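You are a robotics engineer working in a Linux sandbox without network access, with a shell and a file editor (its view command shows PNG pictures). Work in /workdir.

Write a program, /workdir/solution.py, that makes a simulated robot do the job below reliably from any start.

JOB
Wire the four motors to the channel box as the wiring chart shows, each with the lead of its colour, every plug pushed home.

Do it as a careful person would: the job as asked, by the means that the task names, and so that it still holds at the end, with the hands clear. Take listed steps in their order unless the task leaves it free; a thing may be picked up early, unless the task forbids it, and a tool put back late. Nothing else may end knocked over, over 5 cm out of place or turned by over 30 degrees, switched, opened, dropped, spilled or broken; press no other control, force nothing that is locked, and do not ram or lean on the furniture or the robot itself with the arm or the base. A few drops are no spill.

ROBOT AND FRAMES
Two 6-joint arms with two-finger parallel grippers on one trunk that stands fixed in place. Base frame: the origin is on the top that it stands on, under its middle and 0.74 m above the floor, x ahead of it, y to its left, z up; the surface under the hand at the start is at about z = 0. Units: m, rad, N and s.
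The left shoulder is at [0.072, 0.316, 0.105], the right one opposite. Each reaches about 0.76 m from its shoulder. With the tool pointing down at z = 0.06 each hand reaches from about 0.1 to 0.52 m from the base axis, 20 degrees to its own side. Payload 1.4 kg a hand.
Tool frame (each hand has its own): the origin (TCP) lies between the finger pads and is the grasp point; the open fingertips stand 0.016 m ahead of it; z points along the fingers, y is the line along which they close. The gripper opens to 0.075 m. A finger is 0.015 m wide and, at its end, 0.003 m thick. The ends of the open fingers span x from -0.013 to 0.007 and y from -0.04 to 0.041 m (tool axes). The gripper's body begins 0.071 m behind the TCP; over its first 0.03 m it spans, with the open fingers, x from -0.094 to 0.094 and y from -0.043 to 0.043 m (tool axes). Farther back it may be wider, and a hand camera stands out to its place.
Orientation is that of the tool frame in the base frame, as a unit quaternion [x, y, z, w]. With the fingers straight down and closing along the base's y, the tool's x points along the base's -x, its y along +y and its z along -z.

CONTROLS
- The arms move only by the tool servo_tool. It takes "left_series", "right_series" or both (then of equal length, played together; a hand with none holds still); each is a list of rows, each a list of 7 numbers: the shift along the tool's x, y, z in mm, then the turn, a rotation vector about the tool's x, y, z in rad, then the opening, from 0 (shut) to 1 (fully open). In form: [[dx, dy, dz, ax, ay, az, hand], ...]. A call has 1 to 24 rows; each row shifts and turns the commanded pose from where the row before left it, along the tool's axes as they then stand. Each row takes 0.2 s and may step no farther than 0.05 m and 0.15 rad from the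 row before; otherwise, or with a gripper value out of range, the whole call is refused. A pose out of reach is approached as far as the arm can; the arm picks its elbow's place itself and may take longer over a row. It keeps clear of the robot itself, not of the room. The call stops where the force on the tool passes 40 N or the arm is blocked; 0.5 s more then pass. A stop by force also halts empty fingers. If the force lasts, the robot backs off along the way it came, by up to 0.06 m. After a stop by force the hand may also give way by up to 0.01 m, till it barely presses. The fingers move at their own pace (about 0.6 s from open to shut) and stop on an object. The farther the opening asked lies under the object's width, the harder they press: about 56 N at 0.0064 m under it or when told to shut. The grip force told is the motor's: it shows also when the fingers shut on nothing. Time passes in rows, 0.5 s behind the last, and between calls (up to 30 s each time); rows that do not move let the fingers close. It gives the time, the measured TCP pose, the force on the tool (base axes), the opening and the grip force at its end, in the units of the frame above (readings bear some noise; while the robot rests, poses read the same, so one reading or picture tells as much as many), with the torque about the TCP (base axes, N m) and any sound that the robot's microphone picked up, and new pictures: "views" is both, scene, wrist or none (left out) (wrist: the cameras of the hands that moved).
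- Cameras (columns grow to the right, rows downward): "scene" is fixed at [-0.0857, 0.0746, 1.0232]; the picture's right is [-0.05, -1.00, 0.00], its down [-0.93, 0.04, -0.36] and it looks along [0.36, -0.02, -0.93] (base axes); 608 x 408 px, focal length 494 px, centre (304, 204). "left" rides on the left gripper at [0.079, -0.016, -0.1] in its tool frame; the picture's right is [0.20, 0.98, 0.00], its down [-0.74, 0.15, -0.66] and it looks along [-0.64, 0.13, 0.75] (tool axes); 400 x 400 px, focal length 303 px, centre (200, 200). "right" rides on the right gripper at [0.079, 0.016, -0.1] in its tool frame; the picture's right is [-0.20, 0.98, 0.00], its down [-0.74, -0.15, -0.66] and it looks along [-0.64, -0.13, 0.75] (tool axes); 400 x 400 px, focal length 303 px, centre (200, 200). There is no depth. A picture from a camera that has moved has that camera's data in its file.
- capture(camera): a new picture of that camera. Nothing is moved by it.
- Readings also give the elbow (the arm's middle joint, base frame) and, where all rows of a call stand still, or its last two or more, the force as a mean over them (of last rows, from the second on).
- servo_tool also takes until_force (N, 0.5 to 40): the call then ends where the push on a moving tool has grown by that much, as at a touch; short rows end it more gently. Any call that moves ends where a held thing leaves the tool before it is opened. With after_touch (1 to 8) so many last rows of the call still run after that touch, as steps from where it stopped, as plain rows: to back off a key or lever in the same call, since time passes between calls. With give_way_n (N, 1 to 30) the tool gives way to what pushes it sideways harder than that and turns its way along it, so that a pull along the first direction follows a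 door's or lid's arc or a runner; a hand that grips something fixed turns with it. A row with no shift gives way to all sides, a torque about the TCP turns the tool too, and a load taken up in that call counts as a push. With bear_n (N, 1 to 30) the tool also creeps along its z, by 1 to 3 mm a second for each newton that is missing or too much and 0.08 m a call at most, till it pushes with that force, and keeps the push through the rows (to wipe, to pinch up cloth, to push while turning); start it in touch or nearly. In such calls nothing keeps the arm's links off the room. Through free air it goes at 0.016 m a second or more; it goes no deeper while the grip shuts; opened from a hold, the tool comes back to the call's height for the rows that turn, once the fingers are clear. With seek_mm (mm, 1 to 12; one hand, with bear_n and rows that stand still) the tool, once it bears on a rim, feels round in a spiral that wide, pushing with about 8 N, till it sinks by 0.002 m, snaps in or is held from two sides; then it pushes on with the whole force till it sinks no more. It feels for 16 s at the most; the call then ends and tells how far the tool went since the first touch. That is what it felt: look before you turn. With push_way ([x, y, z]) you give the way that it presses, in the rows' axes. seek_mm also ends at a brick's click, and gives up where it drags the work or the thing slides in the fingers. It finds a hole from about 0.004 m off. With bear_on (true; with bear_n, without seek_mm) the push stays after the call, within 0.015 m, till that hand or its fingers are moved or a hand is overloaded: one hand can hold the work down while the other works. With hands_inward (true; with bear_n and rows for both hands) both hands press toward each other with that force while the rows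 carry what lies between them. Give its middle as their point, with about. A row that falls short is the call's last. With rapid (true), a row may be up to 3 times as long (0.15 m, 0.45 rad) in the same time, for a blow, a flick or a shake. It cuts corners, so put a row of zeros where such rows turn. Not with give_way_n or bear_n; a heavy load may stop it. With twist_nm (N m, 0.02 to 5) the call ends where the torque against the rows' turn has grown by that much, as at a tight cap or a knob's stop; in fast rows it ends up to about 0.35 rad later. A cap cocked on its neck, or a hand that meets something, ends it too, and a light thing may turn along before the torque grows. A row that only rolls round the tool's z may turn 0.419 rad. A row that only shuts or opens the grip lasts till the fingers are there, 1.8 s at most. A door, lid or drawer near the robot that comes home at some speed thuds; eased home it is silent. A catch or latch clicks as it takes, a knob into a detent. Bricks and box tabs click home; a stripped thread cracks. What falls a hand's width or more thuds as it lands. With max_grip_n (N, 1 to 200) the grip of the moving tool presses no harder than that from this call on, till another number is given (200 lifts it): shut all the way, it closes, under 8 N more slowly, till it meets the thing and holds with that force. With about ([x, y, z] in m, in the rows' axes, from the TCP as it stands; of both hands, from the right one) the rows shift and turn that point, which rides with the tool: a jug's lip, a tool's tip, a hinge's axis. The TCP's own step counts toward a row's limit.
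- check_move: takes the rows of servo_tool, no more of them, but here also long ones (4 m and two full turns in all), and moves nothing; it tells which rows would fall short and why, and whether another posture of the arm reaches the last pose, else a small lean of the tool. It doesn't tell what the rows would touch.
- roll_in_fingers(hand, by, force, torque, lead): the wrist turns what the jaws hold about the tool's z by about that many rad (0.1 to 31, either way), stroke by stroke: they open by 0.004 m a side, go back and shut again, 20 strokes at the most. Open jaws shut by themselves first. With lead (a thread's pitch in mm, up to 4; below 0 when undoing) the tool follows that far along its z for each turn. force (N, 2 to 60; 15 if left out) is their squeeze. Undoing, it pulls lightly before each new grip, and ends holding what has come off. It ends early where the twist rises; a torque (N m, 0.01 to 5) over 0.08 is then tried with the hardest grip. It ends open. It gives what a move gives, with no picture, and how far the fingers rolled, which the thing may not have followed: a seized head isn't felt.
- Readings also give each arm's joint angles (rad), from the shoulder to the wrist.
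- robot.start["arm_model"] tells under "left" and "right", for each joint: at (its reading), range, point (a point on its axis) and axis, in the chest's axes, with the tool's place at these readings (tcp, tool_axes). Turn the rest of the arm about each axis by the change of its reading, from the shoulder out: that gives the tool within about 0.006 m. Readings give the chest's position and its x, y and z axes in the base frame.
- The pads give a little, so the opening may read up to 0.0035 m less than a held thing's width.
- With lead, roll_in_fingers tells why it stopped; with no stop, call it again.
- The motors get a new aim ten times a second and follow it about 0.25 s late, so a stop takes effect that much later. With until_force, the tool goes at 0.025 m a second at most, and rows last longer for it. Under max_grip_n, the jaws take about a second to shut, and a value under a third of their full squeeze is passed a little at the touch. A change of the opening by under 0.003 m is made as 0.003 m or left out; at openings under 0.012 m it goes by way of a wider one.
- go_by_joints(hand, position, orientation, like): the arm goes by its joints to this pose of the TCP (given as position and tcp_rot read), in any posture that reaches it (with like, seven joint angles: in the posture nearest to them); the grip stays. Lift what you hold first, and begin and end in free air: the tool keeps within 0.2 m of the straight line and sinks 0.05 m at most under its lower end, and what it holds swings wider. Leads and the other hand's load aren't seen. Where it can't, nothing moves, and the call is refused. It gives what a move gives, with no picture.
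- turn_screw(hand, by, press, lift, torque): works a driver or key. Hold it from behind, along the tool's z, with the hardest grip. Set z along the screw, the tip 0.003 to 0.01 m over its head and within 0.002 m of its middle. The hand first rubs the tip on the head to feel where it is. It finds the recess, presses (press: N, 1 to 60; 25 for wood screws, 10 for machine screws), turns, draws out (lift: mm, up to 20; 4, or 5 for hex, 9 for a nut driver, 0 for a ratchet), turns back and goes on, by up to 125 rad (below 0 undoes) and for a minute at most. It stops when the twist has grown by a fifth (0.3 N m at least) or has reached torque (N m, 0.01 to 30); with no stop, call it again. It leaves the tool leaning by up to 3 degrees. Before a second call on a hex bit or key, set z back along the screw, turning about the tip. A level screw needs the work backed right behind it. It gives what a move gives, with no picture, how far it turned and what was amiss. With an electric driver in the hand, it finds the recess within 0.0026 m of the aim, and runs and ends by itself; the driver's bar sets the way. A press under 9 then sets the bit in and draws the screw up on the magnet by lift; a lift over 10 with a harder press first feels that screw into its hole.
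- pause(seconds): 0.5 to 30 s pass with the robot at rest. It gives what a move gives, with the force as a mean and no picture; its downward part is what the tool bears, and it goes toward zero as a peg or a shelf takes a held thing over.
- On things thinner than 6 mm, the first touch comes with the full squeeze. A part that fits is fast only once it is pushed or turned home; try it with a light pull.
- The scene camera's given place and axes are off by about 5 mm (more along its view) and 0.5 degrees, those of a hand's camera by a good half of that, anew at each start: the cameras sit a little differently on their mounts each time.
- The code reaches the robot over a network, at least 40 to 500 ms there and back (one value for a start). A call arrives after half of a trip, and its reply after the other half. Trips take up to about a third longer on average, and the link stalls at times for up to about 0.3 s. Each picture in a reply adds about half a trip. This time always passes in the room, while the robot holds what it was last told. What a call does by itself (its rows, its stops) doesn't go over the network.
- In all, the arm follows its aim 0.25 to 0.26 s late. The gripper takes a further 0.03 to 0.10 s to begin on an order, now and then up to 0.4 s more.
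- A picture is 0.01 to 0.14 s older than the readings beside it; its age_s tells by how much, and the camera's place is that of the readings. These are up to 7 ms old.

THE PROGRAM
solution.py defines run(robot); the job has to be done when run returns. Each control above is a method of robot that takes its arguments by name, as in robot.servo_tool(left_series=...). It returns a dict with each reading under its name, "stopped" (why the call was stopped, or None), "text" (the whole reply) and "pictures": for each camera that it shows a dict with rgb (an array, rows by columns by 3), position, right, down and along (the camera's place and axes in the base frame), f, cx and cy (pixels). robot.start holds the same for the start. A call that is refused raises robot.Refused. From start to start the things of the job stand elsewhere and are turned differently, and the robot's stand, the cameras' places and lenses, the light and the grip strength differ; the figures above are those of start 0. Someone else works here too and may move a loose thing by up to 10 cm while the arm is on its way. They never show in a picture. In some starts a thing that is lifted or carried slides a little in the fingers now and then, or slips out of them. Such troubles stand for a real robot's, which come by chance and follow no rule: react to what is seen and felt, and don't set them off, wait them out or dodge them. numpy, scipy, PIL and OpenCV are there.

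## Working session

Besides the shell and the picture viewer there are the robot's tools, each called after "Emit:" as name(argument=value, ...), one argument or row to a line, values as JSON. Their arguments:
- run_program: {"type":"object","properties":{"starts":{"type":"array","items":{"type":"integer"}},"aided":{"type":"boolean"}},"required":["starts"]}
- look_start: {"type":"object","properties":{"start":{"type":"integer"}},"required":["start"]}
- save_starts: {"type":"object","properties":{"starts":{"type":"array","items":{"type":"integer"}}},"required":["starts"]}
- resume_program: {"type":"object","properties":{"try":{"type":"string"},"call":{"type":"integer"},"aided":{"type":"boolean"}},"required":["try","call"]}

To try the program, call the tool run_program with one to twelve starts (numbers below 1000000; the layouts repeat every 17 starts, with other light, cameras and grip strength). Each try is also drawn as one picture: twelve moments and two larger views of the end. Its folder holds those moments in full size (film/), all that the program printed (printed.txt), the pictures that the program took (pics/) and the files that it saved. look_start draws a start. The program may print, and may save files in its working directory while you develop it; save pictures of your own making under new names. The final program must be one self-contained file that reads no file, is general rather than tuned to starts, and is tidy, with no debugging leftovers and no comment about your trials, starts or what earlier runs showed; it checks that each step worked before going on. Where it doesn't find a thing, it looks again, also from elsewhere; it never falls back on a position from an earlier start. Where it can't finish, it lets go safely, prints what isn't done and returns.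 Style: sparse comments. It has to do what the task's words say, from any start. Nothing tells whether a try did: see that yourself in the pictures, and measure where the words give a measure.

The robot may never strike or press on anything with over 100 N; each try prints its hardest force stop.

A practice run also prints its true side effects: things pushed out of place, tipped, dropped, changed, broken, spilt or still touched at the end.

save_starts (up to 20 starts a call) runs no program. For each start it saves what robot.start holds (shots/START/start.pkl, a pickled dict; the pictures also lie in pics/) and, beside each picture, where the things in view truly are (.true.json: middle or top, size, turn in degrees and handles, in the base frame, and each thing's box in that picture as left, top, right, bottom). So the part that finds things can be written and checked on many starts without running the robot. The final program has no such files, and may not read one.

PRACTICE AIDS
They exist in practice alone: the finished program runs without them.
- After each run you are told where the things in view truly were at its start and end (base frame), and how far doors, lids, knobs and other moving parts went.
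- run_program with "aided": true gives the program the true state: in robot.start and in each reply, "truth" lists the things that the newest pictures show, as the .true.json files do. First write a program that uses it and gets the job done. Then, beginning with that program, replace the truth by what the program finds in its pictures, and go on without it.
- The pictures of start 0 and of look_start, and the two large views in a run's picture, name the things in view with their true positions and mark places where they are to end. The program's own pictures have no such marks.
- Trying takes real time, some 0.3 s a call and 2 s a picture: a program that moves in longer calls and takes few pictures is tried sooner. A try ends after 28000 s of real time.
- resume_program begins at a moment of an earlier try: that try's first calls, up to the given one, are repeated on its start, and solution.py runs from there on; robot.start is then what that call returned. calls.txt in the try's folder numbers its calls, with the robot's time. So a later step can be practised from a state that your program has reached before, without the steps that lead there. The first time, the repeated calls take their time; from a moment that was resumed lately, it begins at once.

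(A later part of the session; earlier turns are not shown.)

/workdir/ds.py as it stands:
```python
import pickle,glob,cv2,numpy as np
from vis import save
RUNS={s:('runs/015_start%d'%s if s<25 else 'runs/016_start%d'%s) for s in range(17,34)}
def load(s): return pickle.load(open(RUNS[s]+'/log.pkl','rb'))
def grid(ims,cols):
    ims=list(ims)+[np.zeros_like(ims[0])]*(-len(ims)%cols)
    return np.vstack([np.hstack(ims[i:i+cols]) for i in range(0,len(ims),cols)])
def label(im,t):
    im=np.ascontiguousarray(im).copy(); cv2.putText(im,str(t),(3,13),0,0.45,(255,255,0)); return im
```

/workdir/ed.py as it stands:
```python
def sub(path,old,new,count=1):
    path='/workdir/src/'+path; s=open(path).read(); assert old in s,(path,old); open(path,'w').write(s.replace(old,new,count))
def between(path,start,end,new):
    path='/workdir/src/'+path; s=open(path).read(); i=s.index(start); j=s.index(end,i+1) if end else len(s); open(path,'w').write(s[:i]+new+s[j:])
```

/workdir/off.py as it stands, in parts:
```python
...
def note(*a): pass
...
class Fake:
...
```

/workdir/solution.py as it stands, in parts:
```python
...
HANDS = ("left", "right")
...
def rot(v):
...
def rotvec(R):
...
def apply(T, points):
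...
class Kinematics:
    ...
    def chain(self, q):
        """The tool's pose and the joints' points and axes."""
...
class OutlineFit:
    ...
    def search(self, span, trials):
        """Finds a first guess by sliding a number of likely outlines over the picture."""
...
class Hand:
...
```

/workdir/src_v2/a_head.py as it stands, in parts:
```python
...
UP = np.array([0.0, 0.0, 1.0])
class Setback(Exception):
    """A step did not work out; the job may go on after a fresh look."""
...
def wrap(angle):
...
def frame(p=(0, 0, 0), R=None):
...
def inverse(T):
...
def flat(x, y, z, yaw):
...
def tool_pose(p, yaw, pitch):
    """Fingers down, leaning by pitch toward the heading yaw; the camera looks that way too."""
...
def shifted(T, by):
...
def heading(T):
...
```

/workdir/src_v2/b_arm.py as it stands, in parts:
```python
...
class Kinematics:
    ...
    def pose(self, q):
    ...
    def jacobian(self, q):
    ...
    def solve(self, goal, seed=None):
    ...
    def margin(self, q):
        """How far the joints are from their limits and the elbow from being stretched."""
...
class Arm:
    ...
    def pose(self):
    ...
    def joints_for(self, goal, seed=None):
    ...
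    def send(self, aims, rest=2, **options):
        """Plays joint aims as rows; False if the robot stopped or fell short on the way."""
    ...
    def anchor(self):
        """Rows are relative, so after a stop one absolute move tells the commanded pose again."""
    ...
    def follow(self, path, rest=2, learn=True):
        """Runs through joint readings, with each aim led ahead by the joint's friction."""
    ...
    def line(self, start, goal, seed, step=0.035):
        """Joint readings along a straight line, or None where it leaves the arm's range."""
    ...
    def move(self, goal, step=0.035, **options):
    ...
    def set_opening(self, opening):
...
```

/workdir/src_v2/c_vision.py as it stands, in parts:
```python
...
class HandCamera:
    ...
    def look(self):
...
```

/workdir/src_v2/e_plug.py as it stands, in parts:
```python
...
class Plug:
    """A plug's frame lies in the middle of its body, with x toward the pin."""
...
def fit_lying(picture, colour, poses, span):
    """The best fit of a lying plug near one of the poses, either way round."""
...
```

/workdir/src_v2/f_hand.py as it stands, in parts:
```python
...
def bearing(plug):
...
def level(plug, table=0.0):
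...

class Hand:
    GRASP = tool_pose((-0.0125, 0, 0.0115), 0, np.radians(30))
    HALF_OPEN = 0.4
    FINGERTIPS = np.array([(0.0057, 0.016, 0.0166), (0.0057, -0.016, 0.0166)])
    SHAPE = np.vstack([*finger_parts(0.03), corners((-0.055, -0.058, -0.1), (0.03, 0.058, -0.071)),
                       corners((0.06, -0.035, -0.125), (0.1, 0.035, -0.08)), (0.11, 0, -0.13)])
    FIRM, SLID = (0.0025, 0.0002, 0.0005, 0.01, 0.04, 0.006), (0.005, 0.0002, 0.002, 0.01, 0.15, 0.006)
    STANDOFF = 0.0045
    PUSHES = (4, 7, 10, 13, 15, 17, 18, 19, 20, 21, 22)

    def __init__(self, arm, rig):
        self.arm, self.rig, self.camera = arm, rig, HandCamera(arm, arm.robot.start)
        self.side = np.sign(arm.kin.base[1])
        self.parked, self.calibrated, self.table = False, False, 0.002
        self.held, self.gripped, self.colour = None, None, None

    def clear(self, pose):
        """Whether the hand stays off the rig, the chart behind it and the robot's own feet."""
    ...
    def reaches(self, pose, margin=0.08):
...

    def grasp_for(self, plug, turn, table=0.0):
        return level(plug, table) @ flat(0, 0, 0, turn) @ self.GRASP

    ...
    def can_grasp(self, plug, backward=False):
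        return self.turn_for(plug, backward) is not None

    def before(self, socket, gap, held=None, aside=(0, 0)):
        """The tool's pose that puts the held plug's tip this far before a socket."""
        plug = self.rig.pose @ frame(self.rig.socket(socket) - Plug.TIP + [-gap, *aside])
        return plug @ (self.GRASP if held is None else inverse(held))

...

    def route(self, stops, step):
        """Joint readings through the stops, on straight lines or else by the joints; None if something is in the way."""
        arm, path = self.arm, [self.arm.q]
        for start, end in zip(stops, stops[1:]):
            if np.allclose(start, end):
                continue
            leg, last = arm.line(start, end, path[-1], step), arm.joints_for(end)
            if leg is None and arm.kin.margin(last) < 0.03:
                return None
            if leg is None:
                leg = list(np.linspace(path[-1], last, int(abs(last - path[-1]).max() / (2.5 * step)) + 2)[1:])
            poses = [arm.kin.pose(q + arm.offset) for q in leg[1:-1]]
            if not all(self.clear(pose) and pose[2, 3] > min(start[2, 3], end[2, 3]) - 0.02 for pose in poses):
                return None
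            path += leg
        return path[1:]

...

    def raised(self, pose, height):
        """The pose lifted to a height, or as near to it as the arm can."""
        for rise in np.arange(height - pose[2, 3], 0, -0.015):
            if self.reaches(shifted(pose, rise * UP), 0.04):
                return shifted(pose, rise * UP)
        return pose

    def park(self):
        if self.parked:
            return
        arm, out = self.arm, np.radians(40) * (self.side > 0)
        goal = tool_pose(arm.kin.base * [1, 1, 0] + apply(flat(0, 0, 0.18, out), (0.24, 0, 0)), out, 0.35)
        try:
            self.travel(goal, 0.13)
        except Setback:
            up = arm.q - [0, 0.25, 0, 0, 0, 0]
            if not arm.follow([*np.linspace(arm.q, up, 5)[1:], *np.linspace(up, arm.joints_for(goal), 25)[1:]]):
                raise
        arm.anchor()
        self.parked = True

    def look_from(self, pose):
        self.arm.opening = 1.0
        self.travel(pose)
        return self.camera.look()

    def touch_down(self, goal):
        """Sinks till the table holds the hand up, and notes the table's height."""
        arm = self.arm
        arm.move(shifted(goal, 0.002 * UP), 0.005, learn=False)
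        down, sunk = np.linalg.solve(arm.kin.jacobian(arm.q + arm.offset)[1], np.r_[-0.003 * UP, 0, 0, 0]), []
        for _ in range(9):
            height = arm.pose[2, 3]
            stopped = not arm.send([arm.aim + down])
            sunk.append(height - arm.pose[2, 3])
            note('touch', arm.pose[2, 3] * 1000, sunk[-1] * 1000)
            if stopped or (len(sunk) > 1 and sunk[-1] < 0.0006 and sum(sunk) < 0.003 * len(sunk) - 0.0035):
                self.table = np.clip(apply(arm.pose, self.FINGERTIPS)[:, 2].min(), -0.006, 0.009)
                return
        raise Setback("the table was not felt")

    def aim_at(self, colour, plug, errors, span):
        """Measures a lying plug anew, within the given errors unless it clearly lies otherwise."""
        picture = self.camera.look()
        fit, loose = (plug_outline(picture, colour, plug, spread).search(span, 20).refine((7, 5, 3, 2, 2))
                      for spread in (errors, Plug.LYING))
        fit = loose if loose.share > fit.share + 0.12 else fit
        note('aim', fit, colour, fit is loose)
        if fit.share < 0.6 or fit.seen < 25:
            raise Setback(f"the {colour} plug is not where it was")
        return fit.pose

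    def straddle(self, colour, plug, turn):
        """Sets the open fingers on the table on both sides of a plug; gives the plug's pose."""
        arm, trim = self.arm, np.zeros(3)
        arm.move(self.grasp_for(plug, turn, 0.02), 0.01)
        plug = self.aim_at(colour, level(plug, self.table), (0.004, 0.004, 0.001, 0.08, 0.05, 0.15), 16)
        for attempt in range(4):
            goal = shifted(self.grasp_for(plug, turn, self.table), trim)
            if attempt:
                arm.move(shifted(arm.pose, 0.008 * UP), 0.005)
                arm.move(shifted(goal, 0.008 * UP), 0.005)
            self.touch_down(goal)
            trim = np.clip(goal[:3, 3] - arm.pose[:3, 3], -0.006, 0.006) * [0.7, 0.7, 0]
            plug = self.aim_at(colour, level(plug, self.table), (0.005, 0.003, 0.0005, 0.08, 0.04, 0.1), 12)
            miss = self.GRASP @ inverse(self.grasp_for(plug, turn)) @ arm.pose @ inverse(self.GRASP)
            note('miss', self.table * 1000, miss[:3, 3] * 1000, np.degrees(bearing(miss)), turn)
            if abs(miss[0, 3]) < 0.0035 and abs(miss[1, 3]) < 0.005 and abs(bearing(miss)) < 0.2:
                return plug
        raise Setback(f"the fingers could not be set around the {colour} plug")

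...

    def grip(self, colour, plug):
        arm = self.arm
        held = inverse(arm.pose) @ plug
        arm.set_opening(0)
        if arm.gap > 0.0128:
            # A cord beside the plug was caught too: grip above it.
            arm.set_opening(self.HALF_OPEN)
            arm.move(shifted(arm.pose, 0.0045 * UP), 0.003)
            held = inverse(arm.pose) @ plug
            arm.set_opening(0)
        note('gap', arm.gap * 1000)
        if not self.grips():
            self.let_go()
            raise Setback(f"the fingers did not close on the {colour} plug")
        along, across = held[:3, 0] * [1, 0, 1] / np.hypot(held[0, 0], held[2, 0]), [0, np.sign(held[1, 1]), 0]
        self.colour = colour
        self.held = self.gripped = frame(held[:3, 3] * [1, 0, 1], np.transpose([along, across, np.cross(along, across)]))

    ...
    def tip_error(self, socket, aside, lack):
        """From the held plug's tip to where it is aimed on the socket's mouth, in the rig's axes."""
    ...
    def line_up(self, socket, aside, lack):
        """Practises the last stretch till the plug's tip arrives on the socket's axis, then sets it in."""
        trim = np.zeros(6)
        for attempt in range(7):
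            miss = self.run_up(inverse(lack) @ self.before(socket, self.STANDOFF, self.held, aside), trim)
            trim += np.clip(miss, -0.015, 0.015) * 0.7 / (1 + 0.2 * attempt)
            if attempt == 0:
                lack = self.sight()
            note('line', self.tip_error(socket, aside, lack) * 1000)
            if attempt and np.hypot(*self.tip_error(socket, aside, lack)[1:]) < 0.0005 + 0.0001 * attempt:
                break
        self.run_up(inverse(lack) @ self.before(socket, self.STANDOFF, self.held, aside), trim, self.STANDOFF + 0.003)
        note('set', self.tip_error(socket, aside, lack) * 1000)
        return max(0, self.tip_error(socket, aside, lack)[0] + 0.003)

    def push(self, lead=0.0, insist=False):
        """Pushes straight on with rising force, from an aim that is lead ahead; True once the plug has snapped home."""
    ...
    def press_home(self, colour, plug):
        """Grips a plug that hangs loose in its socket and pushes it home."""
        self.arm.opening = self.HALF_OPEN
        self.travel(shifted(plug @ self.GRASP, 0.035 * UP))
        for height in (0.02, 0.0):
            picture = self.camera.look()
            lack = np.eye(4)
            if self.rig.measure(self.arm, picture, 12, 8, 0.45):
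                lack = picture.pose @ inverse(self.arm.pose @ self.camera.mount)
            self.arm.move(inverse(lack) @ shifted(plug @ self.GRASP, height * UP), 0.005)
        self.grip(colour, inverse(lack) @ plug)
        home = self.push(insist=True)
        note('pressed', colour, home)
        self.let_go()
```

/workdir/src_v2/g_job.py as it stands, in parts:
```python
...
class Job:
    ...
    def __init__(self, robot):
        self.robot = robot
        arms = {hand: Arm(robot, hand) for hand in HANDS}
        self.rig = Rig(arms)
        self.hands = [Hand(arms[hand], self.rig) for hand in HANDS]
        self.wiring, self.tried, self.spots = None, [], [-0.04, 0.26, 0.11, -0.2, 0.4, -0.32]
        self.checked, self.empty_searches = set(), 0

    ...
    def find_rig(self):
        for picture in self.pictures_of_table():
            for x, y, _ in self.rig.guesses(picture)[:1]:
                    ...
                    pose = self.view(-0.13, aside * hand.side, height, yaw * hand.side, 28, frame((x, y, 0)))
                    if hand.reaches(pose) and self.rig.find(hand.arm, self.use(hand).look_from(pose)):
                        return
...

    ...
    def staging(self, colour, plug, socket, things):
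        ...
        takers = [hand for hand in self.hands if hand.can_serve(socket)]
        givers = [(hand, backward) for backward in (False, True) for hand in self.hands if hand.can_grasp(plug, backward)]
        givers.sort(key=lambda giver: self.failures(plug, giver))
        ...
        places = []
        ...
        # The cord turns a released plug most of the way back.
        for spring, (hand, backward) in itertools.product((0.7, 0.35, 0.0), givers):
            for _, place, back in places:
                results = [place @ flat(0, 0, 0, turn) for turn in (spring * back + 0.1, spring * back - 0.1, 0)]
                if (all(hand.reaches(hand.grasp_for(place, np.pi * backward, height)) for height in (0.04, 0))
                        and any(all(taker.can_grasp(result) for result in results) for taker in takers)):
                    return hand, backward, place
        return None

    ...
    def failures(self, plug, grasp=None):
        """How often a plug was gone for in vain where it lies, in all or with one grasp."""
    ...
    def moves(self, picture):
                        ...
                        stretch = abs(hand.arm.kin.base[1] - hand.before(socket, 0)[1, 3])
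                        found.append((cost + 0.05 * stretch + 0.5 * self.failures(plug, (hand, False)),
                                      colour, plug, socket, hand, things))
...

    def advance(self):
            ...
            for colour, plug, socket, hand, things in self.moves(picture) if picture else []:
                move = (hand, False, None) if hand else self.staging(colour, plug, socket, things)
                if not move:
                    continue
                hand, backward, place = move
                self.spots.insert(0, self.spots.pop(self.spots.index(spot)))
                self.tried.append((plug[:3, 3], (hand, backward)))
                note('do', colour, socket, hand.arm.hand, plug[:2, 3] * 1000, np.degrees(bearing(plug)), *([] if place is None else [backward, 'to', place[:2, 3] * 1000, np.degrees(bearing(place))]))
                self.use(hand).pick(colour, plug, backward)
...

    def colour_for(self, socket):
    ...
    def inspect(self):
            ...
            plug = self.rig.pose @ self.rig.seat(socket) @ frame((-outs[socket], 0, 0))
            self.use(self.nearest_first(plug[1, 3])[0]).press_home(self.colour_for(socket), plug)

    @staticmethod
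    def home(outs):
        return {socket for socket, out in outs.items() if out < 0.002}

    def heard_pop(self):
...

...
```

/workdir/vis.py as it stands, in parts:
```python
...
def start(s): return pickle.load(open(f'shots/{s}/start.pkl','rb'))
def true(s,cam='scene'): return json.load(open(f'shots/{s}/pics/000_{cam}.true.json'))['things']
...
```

```bash
cd /workdir && cat > t14.py <<'E'
from off import *
import pickle,re,glob
S=pickle.load(open('shots/5/start.pkl','rb')); K={h:Kinematics(S,h) for h in HANDS}
rows=[]
for f in glob.glob('runs/02[0-4]*/replies.txt'):
    txt=open(f).read(); bad={int(m) for m in re.findall(r'--- (\d+) [^\n]*\n(?:(?!---).*\n)*?.*out of reach',txt)}
    for n,h,q in re.findall(r'LAG (\d+) (\w+) q (\[[^\]]*\])',txt):
        q=np.array(eval(q)); T,P,A=K[h].chain(q)
        seg=np.linspace(P[2],P[4],20); d=np.linalg.norm(seg[:,:2],axis=1).min()
        own=np.linalg.norm(P[4,:2]-K[h].base[:2]); H=apply(T,Hand.SHAPE)
        rows.append((round(d,3),round(own,3),round(np.linalg.norm(H[:,:2]-K[h].base[:2],axis=1).min(),3),round(np.linalg.norm(H[:,:2],axis=1).min(),3),f[5:16],int(n),h,q.tolist(),int(n) in bad))
print('trunk'); seen=set()
for r in sorted(rows):
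    if (r[4],r[5]//6,r[-1]) not in seen and len(seen)<14: seen.add((r[4],r[5]//6,r[-1])); print(r)
print('own'); seen=set()
for r in sorted(rows,key=lambda r:r[1]):
    if (r[4],r[5]//6,r[-1]) not in seen and len(seen)<14: seen.add((r[4],r[5]//6,r[-1])); print(r)
print('bad')
for r in rows:
    if r[-1]: print(r)
E
python t14.py | sed 's/np.float64//g'; grep -l check_move e*.py runs/*/solution.py | head
```

```text
trunk
((0.116), (0.505), (0.387), (0.112), '020_start25', 124, 'right', [1.38, 0.72, 1.27, 0.79, 1.99, 0.86], False)
((0.116), (0.51), (0.391), (0.116), '020_start25', 149, 'right', [1.38, 0.74, 1.21, 0.84, 2.0, 0.87], False)
((0.116), (0.517), (0.4), (0.125), '020_start25', 191, 'right', [1.38, 0.76, 1.06, 0.96, 2.02, 0.87], False)
((0.119), (0.503), (0.384), (0.114), '020_start25', 127, 'right', [1.37, 0.69, 1.18, 0.91, 2.01, 0.86], False)
((0.119), (0.511), (0.391), (0.119), '020_start25', 150, 'right', [1.37, 0.73, 1.09, 0.97, 2.0, 0.86], False)
((0.122), (0.523), (0.427), (0.157), '024_start42', 155, 'right', [1.36, 0.86, 0.87, 1.24, 2.08, 1.34], False)
((0.124), (0.53), (0.433), (0.163), '024_start42', 151, 'right', [1.35, 0.89, 0.89, 1.18, 2.08, 1.32], True)
((0.133), (0.535), (0.42), (0.159), '020_start25', 279, 'right', [1.32, 0.83, 0.93, 0.93, 1.96, 0.8], False)
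((0.133), (0.54), (0.419), (0.158), '020_start25', 284, 'right', [1.32, 0.88, 0.86, 1.01, 1.98, 0.81], False)
((0.135), (0.564), (0.408), (0.171), '020_start21', 96, 'right', [1.31, 1.25, 0.3, 1.44, 2.27, 0.72], False)
((0.135), (0.565), (0.411), (0.174), '020_start21', 95, 'right', [1.31, 1.26, 0.27, 1.44, 2.28, 0.72], False)
((0.138), (0.508), (0.364), (0.144), '020_start25', 273, 'right', [1.3, 0.69, 1.32, 0.57, 1.61, 0.04], False)
((0.141), (0.478), (0.338), (0.149), '020_start25', 110, 'right', [1.29, 0.56, 1.48, 0.55, 1.47, -0.21], False)
((0.141), (0.491), (0.349), (0.138), '020_start25', 181, 'right', [1.29, 0.62, 1.45, 0.49, 1.58, -0.0], False)
own
((0.292), (0.165), (0.066), (0.283), '021_start25', 289, 'left', [-0.11, -0.58, 2.66, 0.96, 1.05, -1.37], False)
((0.288), (0.166), (0.066), (0.287), '021_start25', 286, 'left', [-0.15, -0.6, 2.53, 1.14, 1.06, -1.41], False)
((0.295), (0.166), (0.058), (0.24), '024_start40', 129, 'left', [-0.07, -0.65, 2.57, 0.99, 1.97, 1.0], False)
((0.257), (0.167), (0.066), (0.286), '024_start39', 163, 'left', [-0.39, -0.62, 2.68, 0.84, 2.04, 1.13], False)
((0.262), (0.169), (0.07), (0.283), '024_start39', 159, 'left', [-0.35, -0.64, 2.54, 1.01, 2.02, 1.18], False)
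((0.293), (0.171), (0.063), (0.247), '024_start40', 132, 'left', [-0.09, -0.61, 2.63, 0.89, 1.99, 0.99], False)
((0.28), (0.177), (0.078), (0.272), '024_start36', 220, 'left', [-0.22, -0.55, 2.51, 1.1, 2.0, 1.39], False)
((0.26), (0.179), (0.088), (0.303), '024_start34', 236, 'left', [-0.38, -0.58, 2.53, 0.99, 2.02, 1.34], False)
((0.282), (0.179), (0.078), (0.272), '024_start36', 228, 'left', [-0.2, -0.49, 2.63, 0.93, 2.03, 1.38], False)
((0.29), (0.18), (0.084), (0.237), '024_start42', 14, 'left', [0.52, -0.64, 2.09, 0.86, 1.97, 0.3], False)
((0.288), (0.18), (0.071), (0.176), '021_start24', 233, 'left', [0.54, -0.43, 2.45, 1.33, 1.98, 1.98], False)
((0.265), (0.18), (0.087), (0.3), '024_start34', 244, 'left', [-0.35, -0.53, 2.64, 0.85, 2.05, 1.34], False)
((0.281), (0.18), (0.082), (0.274), '024_start36', 222, 'left', [-0.21, -0.52, 2.57, 1.0, 2.02, 1.38], False)
((0.288), (0.181), (0.073), (0.177), '021_start24', 234, 'left', [0.54, -0.43, 2.44, 1.33, 1.98, 1.98], False)
bad
((0.124), (0.53), (0.433), (0.163), '024_start42', 151, 'right', [1.35, 0.89, 0.89, 1.18, 2.08, 1.32], True)
((0.124), (0.53), (0.433), (0.163), '024_start42', 152, 'right', [1.35, 0.89, 0.89, 1.18, 2.08, 1.32], True)
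((0.124), (0.53), (0.433), (0.163), '024_start42', 154, 'right', [1.35, 0.89, 0.89, 1.18, 2.08, 1.32], True)
((0.293), (0.203), (0.049), (0.3), '021_start25', 303, 'left', [-0.1, -0.55, 2.46, 0.74, 1.58, -0.01], True)
((0.293), (0.202), (0.048), (0.297), '021_start25', 308, 'left', [-0.09, -0.55, 2.46, 0.75, 1.58, -0.0], True)
((0.294), (0.204), (0.05), (0.298), '021_start25', 313, 'left', [-0.08, -0.54, 2.45, 0.75, 1.59, 0.0], True)
((0.293), (0.204), (0.048), (0.297), '021_start25', 318, 'left', [-0.09, -0.54, 2.45, 0.76, 1.59, 0.01], True)
((0.293), (0.204), (0.047), (0.299), '021_start25', 323, 'left', [-0.1, -0.54, 2.45, 0.77, 1.57, -0.02], True)
((0.293), (0.204), (0.05), (0.301), '021_start25', 328, 'left', [-0.1, -0.54, 2.45, 0.75, 1.58, -0.02], True)
((0.293), (0.204), (0.048), (0.296), '021_start25', 333, 'left', [-0.09, -0.54, 2.46, 0.75, 1.59, 0.01], True)
((0.293), (0.204), (0.048), (0.299), '021_start25', 338, 'left', [-0.1, -0.54, 2.46, 0.75, 1.58, -0.01], True)
((0.293), (0.202), (0.046), (0.296), '021_start25', 343, 'left', [-0.09, -0.55, 2.45, 0.77, 1.59, 0.01], True)
((0.293), (0.202), (0.048), (0.298), '021_start25', 348, 'left', [-0.1, -0.55, 2.45, 0.76, 1.59, 0.0], True)
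((0.293), (0.204), (0.048), (0.298), '021_start25', 353, 'left', [-0.09, -0.54, 2.45, 0.76, 1.59, 0.0], True)
((0.293), (0.204), (0.05), (0.299), '021_start25', 358, 'left', [-0.1, -0.54, 2.45, 0.75, 1.59, -0.0], True)
((0.293), (0.202), (0.048), (0.297), '021_start25', 363, 'left', [-0.09, -0.55, 2.46, 0.75, 1.59, 0.0], True)
((0.293), (0.202), (0.048), (0.299), '021_start25', 368, 'left', [-0.1, -0.55, 2.45, 0.76, 1.58, -0.01], True)
((0.293), (0.202), (0.044), (0.296), '021_start25', 373, 'left', [-0.1, -0.55, 2.45, 0.78, 1.58, -0.0], True)
((0.293), (0.202), (0.046), (0.294), '021_start25', 378, 'left', [-0.09, -0.55, 2.46, 0.76, 1.59, 0.02], True)
((0.293), (0.202), (0.044), (0.295), '021_start25', 383, 'left', [-0.09, -0.55, 2.45, 0.78, 1.59, 0.01], True)
((0.293), (0.202), (0.044), (0.295), '021_start25', 388, 'left', [-0.09, -0.55, 2.45, 0.78, 1.59, 0.01], True)
((0.293), (0.204), (0.048), (0.296), '021_start25', 393, 'left', [-0.09, -0.54, 2.46, 0.75, 1.59, 0.01], True)
((0.292), (0.2), (0.044), (0.297), '021_start25', 398, 'left', [-0.1, -0.56, 2.44, 0.79, 1.58, -0.01], True)
((0.293), (0.202), (0.048), (0.298), '021_start25', 403, 'left', [-0.1, -0.55, 2.45, 0.76, 1.59, 0.0], True)
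((0.293), (0.203), (0.048), (0.298), '021_start25', 408, 'left', [-0.09, -0.55, 2.44, 0.77, 1.59, 0.0], True)
((0.293), (0.202), (0.045), (0.296), '021_start25', 413, 'left', [-0.09, -0.55, 2.44, 0.79, 1.59, 0.0], True)
((0.293), (0.201), (0.046), (0.296), '021_start25', 418, 'left', [-0.09, -0.56, 2.44, 0.78, 1.59, 0.01], True)
((0.293), (0.202), (0.048), (0.297), '021_start25', 423, 'left', [-0.09, -0.55, 2.45, 0.76, 1.58, -0.0], True)
((0.293), (0.204), (0.05), (0.297), '021_start25', 428, 'left', [-0.09, -0.54, 2.46, 0.74, 1.59, 0.01], True)
((0.293), (0.204), (0.05), (0.297), '021_start25', 433, 'left', [-0.09, -0.54, 2.46, 0.74, 1.59, 0.01], True)
((0.293), (0.202), (0.048), (0.298), '021_start25', 438, 'left', [-0.09, -0.55, 2.45, 0.76, 1.59, 0.0], True)
((0.293), (0.202), (0.046), (0.296), '021_start25', 443, 'left', [-0.09, -0.55, 2.45, 0.77, 1.58, -0.0], True)
((0.293), (0.202), (0.046), (0.296), '021_start25', 448, 'left', [-0.09, -0.55, 2.45, 0.77, 1.58, -0.0], True)
((0.292), (0.2), (0.044), (0.297), '021_start25', 453, 'left', [-0.1, -0.56, 2.45, 0.78, 1.58, -0.01], True)
((0.182), (0.531), (0.41), (0.192), '020_start21', 80, 'right', [1.13, 0.89, 0.97, 1.08, 2.04, 1.0], True)
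((0.185), (0.545), (0.42), (0.205), '020_start21', 82, 'right', [1.12, 1.1, 0.35, 1.49, 2.03, 0.97], True)
((0.301), (0.246), (0.12), (0.225), '020_start21', 86, 'left', [0.37, -0.35, 2.12, 0.99, 1.88, 0.71], True)
e3.py
runs/005_start7/solution.py
runs/022_start17/solution.py
runs/023_start17/solution.py
```

```bash
cd /workdir && cat > p1.py <<'E'
from ed import *
sub('f_hand.py','''class Hand:
    GRASP = tool_pose((-0.0125, 0, 0.0115), 0, np.radians(30))
''','''def grasp_pose(turn, pitch):
    """The tool's pose in a plug's frame, with the fingertips as low as the plug's underside."""
    height = 0.0167 * np.cos(pitch) + 0.0057 * np.sin(pitch) - Plug.HALF[2]
    return flat(0, 0, 0, turn) @ tool_pose((-0.025 * np.sin(pitch), 0, height), 0, pitch)


class Hand:
    # Turn and pitch of the hand on a plug. Only the first suits a socket; the others serve to lay a plug elsewhere.
    STYLES = ((0, np.pi / 6), (np.pi, np.pi / 6), (0, 0.1), (np.pi, 0.1))
    GRASP = grasp_pose(*STYLES[0])
''')
between('f_hand.py','    def grasp_for(','    def before(','''    def grasp_for(self, plug, style=STYLES[0], margin=0.09):
        """A grasp of a lying plug that the arm reaches, or None. It may be a little askew, which the fingers put right."""
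        (turn, pitch), out = style, plug[:2, 3] - self.arm.kin.base[:2]
        way = np.sign(wrap(np.arctan2(out[1], out[0]) - bearing(plug) - turn))
        for twist in (0, 0.15, 0.3):
            grasp = grasp_pose(turn + way * twist, pitch)
            if all(self.reaches(level(plug, height) @ grasp, margin) for height in (0, 0.05)):
                return grasp
        return None

    def can_grasp(self, plug, style=STYLES[0]):
        return self.grasp_for(plug, style) is not None

''')
between('f_hand.py','    def route(','    def raised(','''    def leg(self, start, end, seed, step):
        """Joint readings from start to end, on a straight line or else by the joints; None if something is in the way."""
        arm, last = self.arm, self.arm.joints_for(end)
        paths = [arm.line(start, end, seed, step)]
        if arm.kin.margin(last) > 0.03:
            paths.append(list(np.linspace(seed, last, int(abs(last - seed).max() / (2.5 * step)) + 2)[1:]))
        for path in filter(None, paths):
            poses = [arm.kin.pose(q + arm.offset) for q in path[1:-1]]
            if all(self.clear(pose) and pose[2, 3] > min(start[2, 3], end[2, 3]) - 0.02 for pose in poses):
                return path
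        return None

    def route(self, stops, step):
        path = [self.arm.q]
        for start, end in zip(stops, stops[1:]):
            leg = [] if np.allclose(start, end) else self.leg(start, end, path[-1], step)
            if leg is None:
                return None
            path += leg
        return path[1:]

    def way_to(self, goal, height=0.1, step=0.035):
        """A route up, across and down, or None; if need be the hand turns or swings round further out."""
        arm, base = self.arm, self.arm.kin.base
        ends = [self.raised(pose, height) for pose in (arm.pose, goal)]
        detours = [[]]
        for share in (1, 0.5, 0):
            out = (ends[1] * share + ends[0] * (1 - share))[:3, 3] - base
            place = apply(flat(base[0], base[1], height + 0.01, np.arctan2(out[1], out[0])), (0.24, 0, 0))
            detours.append([frame(place, end[:3, :3]) for end in ends])
        wide, last = arm.joints_for(self.rest), arm.joints_for(goal)
        if last is not None:
            detours.append([arm.kin.pose(np.r_[q[0], wide[1:5], q[5]] + arm.offset) for q in (arm.q, last)])
        paths = (self.route([arm.pose, ends[0], *detour, ends[1], goal], step) for detour in detours)
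        return next((path for path in paths if path is not None), None)

    def gets_to(self, pose):
        return self.reaches(pose) and self.way_to(pose) is not None

    def travel(self, goal, height=0.1, step=0.035):
        path = self.way_to(goal, height, step)
        if path is None:
            raise Setback("no free way was found")
        self.parked = False
        if path and not self.arm.follow(path):
            raise Setback("the arm was stopped on its way")

''')
sub('f_hand.py','''        self.parked, self.calibrated, self.table''','''        out = np.radians(40) * (self.side > 0)
        self.rest = tool_pose(arm.kin.base * [1, 1, 0] + apply(flat(0, 0, 0.18, out), (0.24, 0, 0)), out, 0.35)
        self.parked, self.calibrated, self.table''')
between('f_hand.py','    def park(','    def look_from(','''    def park(self):
        if self.parked:
            return
        arm = self.arm
        try:
            self.travel(self.rest, 0.13)
        except Setback:
            up = arm.q - [0, 0.25, 0, 0, 0, 0]
            if not arm.follow([*np.linspace(arm.q, up, 5)[1:], *np.linspace(up, arm.joints_for(self.rest), 25)[1:]]):
                raise
        arm.anchor()
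        self.parked = True

''')
between('f_hand.py','    def touch_down(','    def aim_at(','''    def touch_down(self, goal):
        """Sinks till the hand is held up; True if that is by the table, whose height is then noted."""
        arm = self.arm
        arm.move(shifted(goal, 0.002 * UP), 0.005, learn=False)
        down, sunk = np.linalg.solve(arm.kin.jacobian(arm.q + arm.offset)[1], np.r_[-0.003 * UP, 0, 0, 0]), []
        for _ in range(9):
            height = arm.pose[2, 3]
            stopped = not arm.send([arm.aim + down])
            sunk.append(height - arm.pose[2, 3])
            note('touch', arm.pose[2, 3] * 1000, sunk[-1] * 1000)
            if stopped or (len(sunk) > 1 and sunk[-1] < 0.0006 and sum(sunk) < 0.003 * len(sunk) - 0.0035):
                touched = apply(arm.pose, self.FINGERTIPS)[:, 2].min()
                if touched < 0.0095:
                    self.table = max(touched, -0.006)
                return touched < 0.0095
        raise Setback("the table was not felt")

''')
between('f_hand.py','    def straddle(','    def grip(','''    def straddle(self, colour, plug, grasp):
        """Sets the open fingers on the table on both sides of a plug; gives the plug's pose."""
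        arm, trim = self.arm, np.zeros(3)
        arm.move(level(plug, 0.02) @ grasp, 0.01)
        plug = self.aim_at(colour, level(plug, self.table), (0.004, 0.004, 0.001, 0.08, 0.05, 0.15), 16)
        for attempt in range(4):
            goal = shifted(level(plug, self.table) @ grasp, trim)
            if attempt:
                arm.move(shifted(arm.pose, 0.008 * UP), 0.005)
                arm.opening = self.HALF_OPEN
                arm.move(shifted(goal, 0.008 * UP), 0.005)
            landed = self.touch_down(goal)
            if landed:
                trim = np.clip(goal[:3, 3] - arm.pose[:3, 3], -0.006, 0.006) * [0.7, 0.7, 0]
            else:
                # A finger stands on a neighbouring plug: sweep that aside.
                note('sweep')
                arm.set_opening(0.8)
            plug = self.aim_at(colour, level(plug, self.table), (0.005, 0.003, 0.0005, 0.08, 0.04, 0.1), 12)
            miss = inverse(level(plug)) @ arm.pose @ inverse(grasp)
            note('miss', self.table * 1000, miss[:3, 3] * 1000, np.degrees(bearing(miss)), np.degrees(heading(grasp)))
            if landed and abs(miss[0, 3]) < 0.0035 and abs(miss[1, 3]) < 0.005 and abs(bearing(miss)) < 0.2:
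                return plug
        raise Setback(f"the fingers could not be set around the {colour} plug")

    def pick(self, colour, plug, style):
        self.arm.opening = self.HALF_OPEN
        self.travel(level(plug, 0.04) @ self.grasp_for(plug, style))
        fit = fit_lying(self.camera.look(), colour, [level(plug)], 30)
        note('plugfit', fit, colour)
        if fit.share < 0.65 or fit.seen < 30:
            raise Setback(f"the {colour} plug is not where it was")
        grasp = self.grasp_for(fit.pose, style, 0.06)
        if grasp is None:
            raise Setback(f"the {colour} plug lies out of this hand's reach")
        self.grip(colour, self.straddle(colour, fit.pose, grasp))

''')
sub('f_hand.py','''            if attempt and np.hypot(*self.tip_error(socket, aside, lack)[1:]) < 0.0005 + 0.0001 * attempt:
                break
''','''            astray = np.hypot(*self.tip_error(socket, aside, lack)[1:])
            if attempt and astray < 0.0005 + 0.0001 * attempt:
                break
            if attempt > 2 and astray > 0.004:
                raise Setback(f"a cord holds the {self.colour} plug back")
''')
sub('f_hand.py','''        home = self.push(insist=True)
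        note('pressed', colour, home)
''','''        self.push(insist=True)
        note('pressed', colour)
''')

# job
s=open('src/g_job.py').read()
s=s.replace('hand.reaches(pose)','hand.gets_to(pose)')
open('src/g_job.py','w').write(s)
sub('g_job.py','''givers = [(hand, backward) for backward in (False, True) for hand in self.hands if hand.can_grasp(plug, backward)]''',
 '''givers = [(hand, style) for style in Hand.STYLES for hand in self.hands if hand.can_grasp(plug, style)]''')
sub('g_job.py','for spring, (hand, backward) in','for spring, (hand, style) in')
sub('g_job.py','hand.reaches(hand.grasp_for(place, np.pi * backward, height))','hand.reaches(level(place, height) @ grasp_pose(*style))')
sub('g_job.py','return hand, backward, place','return hand, style, place')
sub('g_job.py','self.failures(plug, (hand, False))','self.failures(plug, (hand, Hand.STYLES[0]))')
sub('g_job.py','(hand, False, None)','(hand, Hand.STYLES[0], None)')
sub('g_job.py','hand, backward, place = move','hand, style, place = move')
sub('g_job.py','(hand, backward)))','(hand, style)))')
sub('g_job.py',"[backward, 'to'","[Hand.STYLES.index(style), 'to'")
sub('g_job.py','plug, backward)\n','plug, style)\n')
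sub('g_job.py','''    @staticmethod
    def home(outs):
        return {socket for socket, out in outs.items() if out < 0.002}
''','''    def home(self, outs):
        return {socket for socket, out in outs.items() if out < (0.002 if socket in self.pressed else 0.0012)}
''')
sub('g_job.py','self.checked, self.empty_searches = set(), 0','self.checked, self.pressed, self.empty_searches = set(), set(), 0')
sub('g_job.py','''.press_home(self.colour_for(socket), plug)
''','''.press_home(self.colour_for(socket), plug)
            self.pressed.add(socket)
''')
E
python p1.py && grep -n "backward\|turn_for" src/*.py; python t13.py; cat > t15.py <<'E'
from off import *
import pickle,sys
S=pickle.load(open('shots/5/start.pkl','rb')); J=Job(Fake(S)); J.rig.place=np.array([float(sys.argv[1]),float(sys.argv[2]),0.0]); J.rig.known=True
H=np.radians(np.arange(0,360,30))
print('number of 12 headings without any grasp (first two styles / all)')
for x in np.arange(J.rig.place[0]-0.04,0.07,-0.04):
    row=[]
    for y in np.arange(0.6,-0.31,-0.05):
        g=np.array([[any(h.can_grasp(flat(x,y,0.0058,a),s) for h in J.hands) for s in Hand.STYLES] for a in H])
        row.append('%2d/%-2d'%((~g[:,:2].any(1)).sum(),(~g.any(1)).sum()))
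    print('%.2f'%x,' '.join(row))
print('    ',' '.join('%5.2f'%y for y in np.arange(0.6,-0.31,-0.05)))
E
(time python t15.py 0.345 0.135)
```

```text
[0.06 0.3  0.06] [ 0.06 -0.3   0.06] [[-2.58 -1.54  0.03 -1.54  0.03 -2.06]
 [ 3.02  2.06  3.05  1.54  3.11  2.06]]
[0.15 0.43 0.13] -26.64783780430509
-0.04 0 80 17 right [0.22 0.01 0.13] [ 1.1   0.2   1.58  1.08  1.48 -0.3 ] ok
-0.04 1 0 3 left [0.19 0.09 0.13] [ 0.9  -0.04  1.84  1.31  1.61  0.92] ok
0.26 0 80 17 left [0.21 0.31 0.13] [-0.05 -0.49  2.15  1.42  1.86  1.36] ok
0.26 1 -30 17 left [0.15 0.43 0.13] [-1.   -0.44  2.12  1.43  1.27 -1.5 ] ok
0.11 0 80 3 left [0.22 0.2  0.13] [ 0.36 -0.37  2.09  1.42  1.62  1.77] ok
0.11 1 30 17 left [0.16 0.2  0.13] [ 0.84 -0.54  2.17  1.45  1.86  1.37] ok
-0.2 0 80 17 right [ 0.22 -0.15  0.13] [ 0.75 -0.28  2.03  1.15  1.39 -0.64] ok
-0.2 1 0 3 right [ 0.19 -0.07  0.13] [0.95 0.04 1.75 1.31 1.61 0.93] ok
0.4 0 80 17 left [0.21 0.45 0.13] [-0.79 -0.31  2.06  1.16  1.74  0.61] ok
0.4 1 0 17 left [0.14 0.53 0.13] [-1.26 -0.14  1.91  1.27  1.29 -1.23] ok
-0.32 0 80 17 right [ 0.22 -0.27  0.13] [ 0.17 -0.45  2.13  1.36  1.29 -1.23] ok
-0.32 1 0 17 right [ 0.15 -0.19  0.13] [ 0.91 -0.56  2.19  1.32  1.8   0.87] ok
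number of 12 headings without any grasp (first two styles / all)
0.30  0/0   0/0   0/0   0/0   0/0   0/0   0/0   0/0   0/0   0/0   0/0   0/0   0/0   0/0   0/0   0/0   0/0   0/0   0/0 
0.27  0/0   0/0   0/0   0/0   0/0   4/0   2/0   4/0   0/0   0/0   0/0   0/0   0/0   0/0   0/0   0/0   0/0   4/0   2/0 
0.23  0/0   0/0   0/0   2/0   4/0   4/4   6/6   4/4   2/0   2/0   0/0   0/0   0/0   0/0   0/0   2/0   0/0   4/4   6/6 
0.19  0/0   0/0   0/0   4/0   6/4   8/6  10/6   4/4   0/0   0/0   0/0   0/0   0/0   0/0   0/0   0/0   0/0   4/4  10/6 
0.15  0/0   0/0   2/0   6/2   8/6  12/12 12/12 10/10  0/0   0/0   0/0   0/0   0/0   0/0   0/0   0/0   0/0  10/10 12/12
0.11  0/0   0/0   4/0   8/4  12/10 12/12 12/12 12/12  2/2   2/0   2/0   0/0   2/0   0/0   2/0   2/0   2/2  12/12 12/12
      0.60  0.55  0.50  0.45  0.40  0.35  0.30  0.25  0.20  0.15  0.10  0.05 -0.00 -0.05 -0.10 -0.15 -0.20 -0.25 -0.30
real	0m41.261s
user	0m41.393s
sys	0m0.040s
```

```bash
cd /workdir && cat > p2.py <<'E'
from ed import *
sub('f_hand.py','''    # Turn and pitch of the hand on a plug. Only the first suits a socket; the others serve to lay a plug elsewhere.
    STYLES = ((0, np.pi / 6), (np.pi, np.pi / 6), (0, 0.1), (np.pi, 0.1))
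    GRASP = grasp_pose(*STYLES[0])
''','''    # Turn, pitch and most twist of the hand on a plug. Only the first suits a socket; the others lay a plug elsewhere.
    STYLES = ((0, np.pi / 6, 0.3), (np.pi, np.pi / 6, 0.3), (0, 0.1, 0.6), (np.pi, 0.1, 0.6))
    GRASP = grasp_pose(*STYLES[0][:2])
''')
between('f_hand.py','    def grasp_for(','    def can_grasp(','''    def grasp_for(self, plug, style=STYLES[0], margin=0.09):
        """A grasp of a lying plug that the arm reaches, or None. The closing fingers take out its twist."""
        turn, pitch, most = style
        for twist in sorted(np.arange(-most, most + 0.01, 0.15), key=abs):
            grasp = grasp_pose(turn + twist, pitch)
            if all(self.reaches(level(plug, height) @ grasp, margin) for height in (0, 0.045)):
                return grasp
        return None

''')
sub('g_job.py','grasp_pose(*style))','grasp_pose(*style[:2]))')
E
python p2.py && cat > t15.py <<'E'
from off import *
import pickle,sys
S=pickle.load(open('shots/5/start.pkl','rb')); J=Job(Fake(S)); J.rig.place=np.array([float(sys.argv[1]),float(sys.argv[2]),0.0]); J.rig.known=True
H=np.radians(np.arange(0,180,15)); Y=np.arange(0.5,0.14,-0.025)
print('number of 12 headings without any grasp (first two styles / all)')
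for x in np.arange(0.24,0.09,-0.02):
    row=[]
    for y in Y:
        g=np.array([[J.hands[0].can_grasp(flat(x,y,0.0058,a),s) for s in Hand.STYLES] for a in H])
        row.append('%2d/%-2d'%((~g[:,:2].any(1)).sum(),(~g.any(1)).sum()))
    print('%.2f'%x,' '.join(row))
print('    ',' '.join('%5.3f'%y for y in Y))
for p in ((0.142,0.403,90),(0.14,0.36,90),(0.14,0.33,90),(0.14,0.3,90),(0.14,0.27,90),(0.18,0.36,90)):
    print(p,[None if g is None else round(np.degrees(heading(g))) for g in [J.hands[0].grasp_for(flat(p[0],p[1],0.0058,np.radians(p[2])),s) for s in Hand.STYLES]])
E
(time python t15.py 0.345 0.135); python - <<'E'
import json,glob
for f in sorted(glob.glob('/workdir/shots/15/pics/*.true.json')):
    for t in json.load(open(f))['things']:
        if 'blue' in t['name']: print(t)
E
```

```text
number of 12 headings without any grasp (first two styles / all)
0.24  0/0   0/0   0/0   0/0   1/0   2/0   1/0   2/0   1/0   2/0   1/0   2/0   1/0   0/0   0/0 
0.22  0/0   0/0   1/0   2/0   2/0   2/0   2/0   4/0   3/1   4/0   2/0   2/0   2/0   2/0   1/0 
0.20  0/0   0/0   1/0   2/0   2/0   4/0   5/1   5/1   5/1   5/1   5/1   4/0   2/0   2/0   1/0 
0.18  0/0   1/0   2/0   2/0   4/0   5/1   6/4   7/5   7/5   7/5   6/4   5/1   4/0   2/0   2/0 
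0.16  0/0   1/0   2/0   4/0   5/1   6/4  12/7  12/10 12/12 12/10 12/7   6/4   5/1   4/0   2/0 
0.14  0/0   2/0   2/0   5/1   6/4  12/7  12/12 12/12 12/12 12/12 12/12 12/7   6/4   5/1   2/0 
0.12  1/0   2/0   4/0   6/1  12/6  12/12 12/12 12/12 12/12 12/12 12/12 12/12 12/6   6/1   4/0 
0.10  1/0   2/0   5/1   6/2  12/6  12/12 12/12 12/12 12/12 12/12 12/12 12/12 12/6   6/2   5/1 
     0.500 0.475 0.450 0.425 0.400 0.375 0.350 0.325 0.300 0.275 0.250 0.225 0.200 0.175 0.150
(0.142, 0.403, 90) [None, None, 9, -154]
(0.14, 0.36, 90) [None, None, None, None]
(0.14, 0.33, 90) [None, None, None, None]
(0.14, 0.3, 90) [None, None, None, None]
(0.14, 0.27, 90) [None, None, None, None]
(0.18, 0.36, 90) [0, None, 0, 180]
{'name': 'blue lead', 'centre': [0.167, 0.251, 0.01], 'corners': [[0.149, 0.181, 0.021], [0.176, 0.18, 0.006], [0.191, 0.339, 0.006], [0.151, 0.339, 0.006]], 'top_z': 0.026}
{'name': 'blue plug', 'centre': [0.191, 0.36, 0.006], 'size': [0.012, 0.012, 0.046], 'yaw': 8.0, 'tilt': 90, 'foot_top_z': [0.0, 0.012]}
{'name': 'blue lead', 'centre': [0.167, 0.251, 0.01], 'corners': [[0.149, 0.181, 0.021], [0.176, 0.18, 0.006], [0.191, 0.339, 0.006], [0.151, 0.339, 0.006]], 'top_z': 0.026}
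{'name': 'blue plug', 'centre': [0.191, 0.36, 0.006], 'size': [0.012, 0.012, 0.046], 'yaw': 8.0, 'tilt': 90, 'foot_top_z': [0.0, 0.012]}
{'name': 'blue lead', 'centre': [0.167, 0.251, 0.01], 'corners': [[0.149, 0.181, 0.021], [0.176, 0.18, 0.006], [0.191, 0.339, 0.006], [0.151, 0.339, 0.006]], 'top_z': 0.026, 'box': [196, 143, 253, 194]}
{'name': 'blue plug', 'centre': [0.191, 0.36, 0.006], 'size': [0.012, 0.012, 0.046], 'yaw': 8.0, 'tilt': 90, 'foot_top_z': [0.0, 0.012], 'box': [196, 134, 206, 144]}
real	0m26.401s
user	0m26.493s
sys	0m0.060s
```

```bash
cd /workdir && tail -32 runs/023_start17/solution.py | cut -c1-220; head -12 runs/023_start17/out.txt | cut -c1-250
```

```text
            try:
                hand.park()
            except (Setback, self.robot.Refused) as setback:
                print(f"The {hand.arm.hand} hand could not be parked: {setback}.")
        missing = [socket for socket in Rig.SOCKETS if socket not in self.checked]
        print("Not done: no plug was seen home in " + ", ".join(missing) if missing else "All eight plugs are home.")


def run(robot):
    Job(robot).run()

import re
def note(*a): pass
def run(robot):
    J=Job(robot)
    for h in J.hands: h.park()
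    for h in J.hands:
        A=h.arm
        for z in (0.0,0.04,0.09):
          for b in (0,-50) if h.side>0 else (0,):
            out=[]
            for rel in (-100,-80,-60,-40,-20,-10,0,10,20,40,60,80,100):
                rs=np.r_[0.33,np.arange(0.30,0.085,-0.01)]; rows=[];C=A.command; Gs=[]
                for r in rs:
                    T=h.grasp_for(flat(*(A.kin.base*[1,1,0]+apply(flat(0,0,0,np.radians(b)),(r,0,0))),np.radians(b+rel)),0,z); Gs.append(T)
                    rows.append(np.r_[C[:3,:3].T@(T[:3,3]-C[:3,3])*1000,rotvec(C[:3,:3].T@T[:3,:3]),1].tolist()); C=T
                t=robot.check_move(**{A.hand+'_series':rows})['text']; m=re.search(r'\(row (\d+): ([^;]*)',t)
                k=int(m.group(1))-1 if m else len(rs)-1
                mine=next((r for r,G in zip(rs,Gs) if not h.reaches(G,0.04)),0)
                d=np.linalg.norm(apply(Gs[k],[(0.1,0,-0.125)])[:,:2]-A.kin.base[:2],axis=1)
                out.append('%d:%.0f%s%.0f/%.0f'%(rel,rs[k]*100,'B' if m and 'body' in m.group(2) else 'L',d[0]*1000,mine*100))
            print(A.hand,z,b,*out)head: cannot open 'runs/023_start17/out.txt' for reading: No such file or directory
```

```bash
cd /workdir && cat src/[a-h]_*.py > solution.py && cat >> solution.py <<'E'

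import re
def note(*a): pass
def run(robot):
    J=Job(robot)
    for h in J.hands: h.park()
    h=J.hands[0]; A=h.arm
    for pitch,roll in ((0.1,0),(0.25,0),(0.52,0),(0.1,0.15),(0.25,0.15),(0.25,0.3)):
      for z in (0.0,0.045):
          for b in (0,):
            out=[]
            for rel in (-105,-90,-75,-60,-40,0,40,60,75,90,105):
                rs=np.r_[0.3,0.24,np.arange(0.22,0.025,-0.01)]; rows=[];C=A.command; Gs=[]
                for r in rs:
                    T=level(flat(*(A.kin.base*[1,1,0]+apply(flat(0,0,0,np.radians(b)),(r,0,0))),np.radians(b+rel)),z)@frame(R=rot([roll*np.sign(rel),0,0]))@grasp_pose(0,pitch); Gs.append(T)
                    rows.append(np.r_[C[:3,:3].T@(T[:3,3]-C[:3,3])*1000,rotvec(C[:3,:3].T@T[:3,:3]),1].tolist()); C=T
                t=robot.check_move(**{A.hand+'_series':rows})['text']; m=re.search(r'\(row (\d+): ([^;]*)',t)
                k=int(m.group(1))-1 if m else len(rs)-1
                mine=next((r for r,G in zip(rs,Gs) if not h.reaches(G,0.04)),0)
                out.append('%d:%.0f%s/%.0f%s'%(rel,rs[k]*100,'B' if m and 'body' in m.group(2) else 'L',mine*100,'c' if mine and not h.clear(Gs[list(rs).index(mine)]) else 'j'))
            print(pitch,roll,z,*out)
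E
```

```text
(no output)
```

Emit:
run_program(
  starts=[15],
  aided=true,
)

```text
start 15: the program ran to its end; ended at 39 s after 136 calls; force stops 0; side effects: none; picture: runs/026_start15/film.png
truly, at the start (base frame, m): blue lead middle [0.167, 0.251, 0.01]; blue plug middle [0.191, 0.36, 0.006], turned 8.0 degrees; red lead middle [0.225, -0.089, 0.01]; red plug middle [0.209, 0.02, 0.006], turned 20.0 degrees; red plug middle [0.249, 0.02, 0.006], turned 8.0 degrees; green lead middle [0.26, 0.214, 0.01]; green plug middle [0.239, 0.321, 0.006], turned 23.0 degrees; green plug middle [0.279, 0.323, 0.006], turned 10.0 degrees; black lead middle [0.15, -0.103, 0.01]; black plug middle [0.139, 0.006, 0.006], turned 18.0 degrees; black plug middle [0.179, 0.004, 0.006], turned 5.0 degrees; motor test rig middle [0.386, 0.064, 0.045], turned -89.0 degrees; teal club t-shirt middle [0.269, -0.481, 0.032], its own corners (two of the hem, then the upper outer ends) [[0.265, -0.402, 0.001], [0.273, -0.474, 0.001], [0.171, -0.53, 0.001], [0.346, -0.426, 0.001]], the middle of its top edge [0.247, -0.565, 0.005], 20% lying open; wiring chart middle [0.557, 0.027, 0.133], turned -92.0 degrees
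truly, at the end (base frame, m): blue lead middle [0.167, 0.251, 0.01]; blue plug middle [0.152, 0.36, 0.006], turned 20.0 degrees; blue plug middle [0.191, 0.36, 0.006], turned 8.0 degrees; red lead middle [0.225, -0.089, 0.01]; red plug middle [0.209, 0.02, 0.006], turned 20.0 degrees; red plug middle [0.249, 0.02, 0.006], turned 8.0 degrees; green lead middle [0.26, 0.214, 0.01]; green plug middle [0.239, 0.321, 0.006], turned 23.0 degrees; green plug middle [0.279, 0.323, 0.006], turned 10.0 degrees; black lead middle [0.15, -0.103, 0.01]; black plug middle [0.139, 0.006, 0.006], turned 18.0 degrees; black plug middle [0.179, 0.004, 0.006], turned 5.0 degrees; teal club t-shirt middle [0.269, -0.481, 0.032], its own corners (two of the hem, then the upper outer ends) [[0.265, -0.402, 0.001], [0.273, -0.474, 0.001], [0.171, -0.53, 0.001], [0.346, -0.426, 0.001]], the middle of its top edge [0.247, -0.565, 0.005], 20% lying open; motor test rig middle [0.386, 0.064, 0.045], turned -89.0 degrees; wiring chart middle [0.557, 0.027, 0.133], turned -92.0 degrees
0.1 0 0.0 -105:13B/12c -90:12B/10c -75:12B/12c -60:12B/13c -40:13B/14c 0:17B/18c 40:9B/14c 60:12B/13c 75:12B/12c 90:12B/10c 105:13B/12c
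0.1 0 0.045 -105:12B/12c -90:12B/10c -75:12B/12c -60:12B/13c -40:11B/14c 0:15B/18c 40:9B/14c 60:12B/13c 75:12B/12c 90:12B/10c 105:12B/12c
0.25 0 0.0 -105:13B/12c -90:12B/11c -75:12B/11c -60:12B/13c -40:14B/14c 0:19B/20c 40:11B/14c 60:13B/13c 75:13B/11c 90:12B/11c 105:13B/12c
0.25 0 0.045 -105:12B/12c -90:12B/11c -75:13B/11c -60:13B/13c -40:11B/14c 0:18B/20c 40:11B/14c 60:12B/13c 75:13B/11c 90:12B/11c 105:12B/12c
0.52 0 0.0 -105:24L/30j -90:12B/13j -75:13B/11c -60:13B/13c -40:15B/16c 0:21B/22c 40:13B/16c 60:13B/13c 75:13B/11c 90:12B/13j 105:24L/30j
0.52 0 0.045 -105:24L/30j -90:11B/13j -75:13B/11c -60:14B/13c -40:13B/16c 0:22B/22c 40:13B/16c 60:14B/13c 75:13B/11c 90:11B/13j 105:24L/30j
0.1 0.15 0.0 -105:12B/10c -90:11B/9c -75:11B/10c -60:11B/11c -40:11B/12c 0:17B/18c 40:9B/12c 60:11B/11c 75:11B/10c 90:11B/9c 105:12B/10c
0.1 0.15 0.045 -105:11B/10c -90:11B/9c -75:11B/10c -60:11B/11c -40:9B/12c 0:15B/18c 40:9B/12c 60:11B/11c 75:11B/10c 90:11B/9c 105:11B/10c
0.25 0.15 0.0 -105:12B/10c -90:11B/9c -75:11B/10c -60:12B/12c -40:11B/13c 0:19B/20c 40:11B/13c 60:12B/12c 75:12B/10c 90:11B/9c 105:11B/10c
0.25 0.15 0.045 -105:11B/10c -90:11B/9c -75:11B/10c -60:11B/12c -40:10B/13c 0:18B/20c 40:10B/13c 60:11B/12c 75:11B/10c 90:11B/9c 105:11B/10c
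0.25 0.3 0.0 -105:10B/9c -90:10B/7c -75:10B/8c -60:11B/10c -40:10B/12c 0:19B/20c 40:10B/12c 60:11B/10c 75:10B/8c 90:10B/7c 105:10B/9c
0.25 0.3 0.045 -105:10B/9c -90:10B/7c -75:10B/8c -60:10B/10c -40:10B/12c 0:18B/20c 40:9B/12c 60:10B/10c 75:10B/8c 90:10B/7c 105:10B/9c
```

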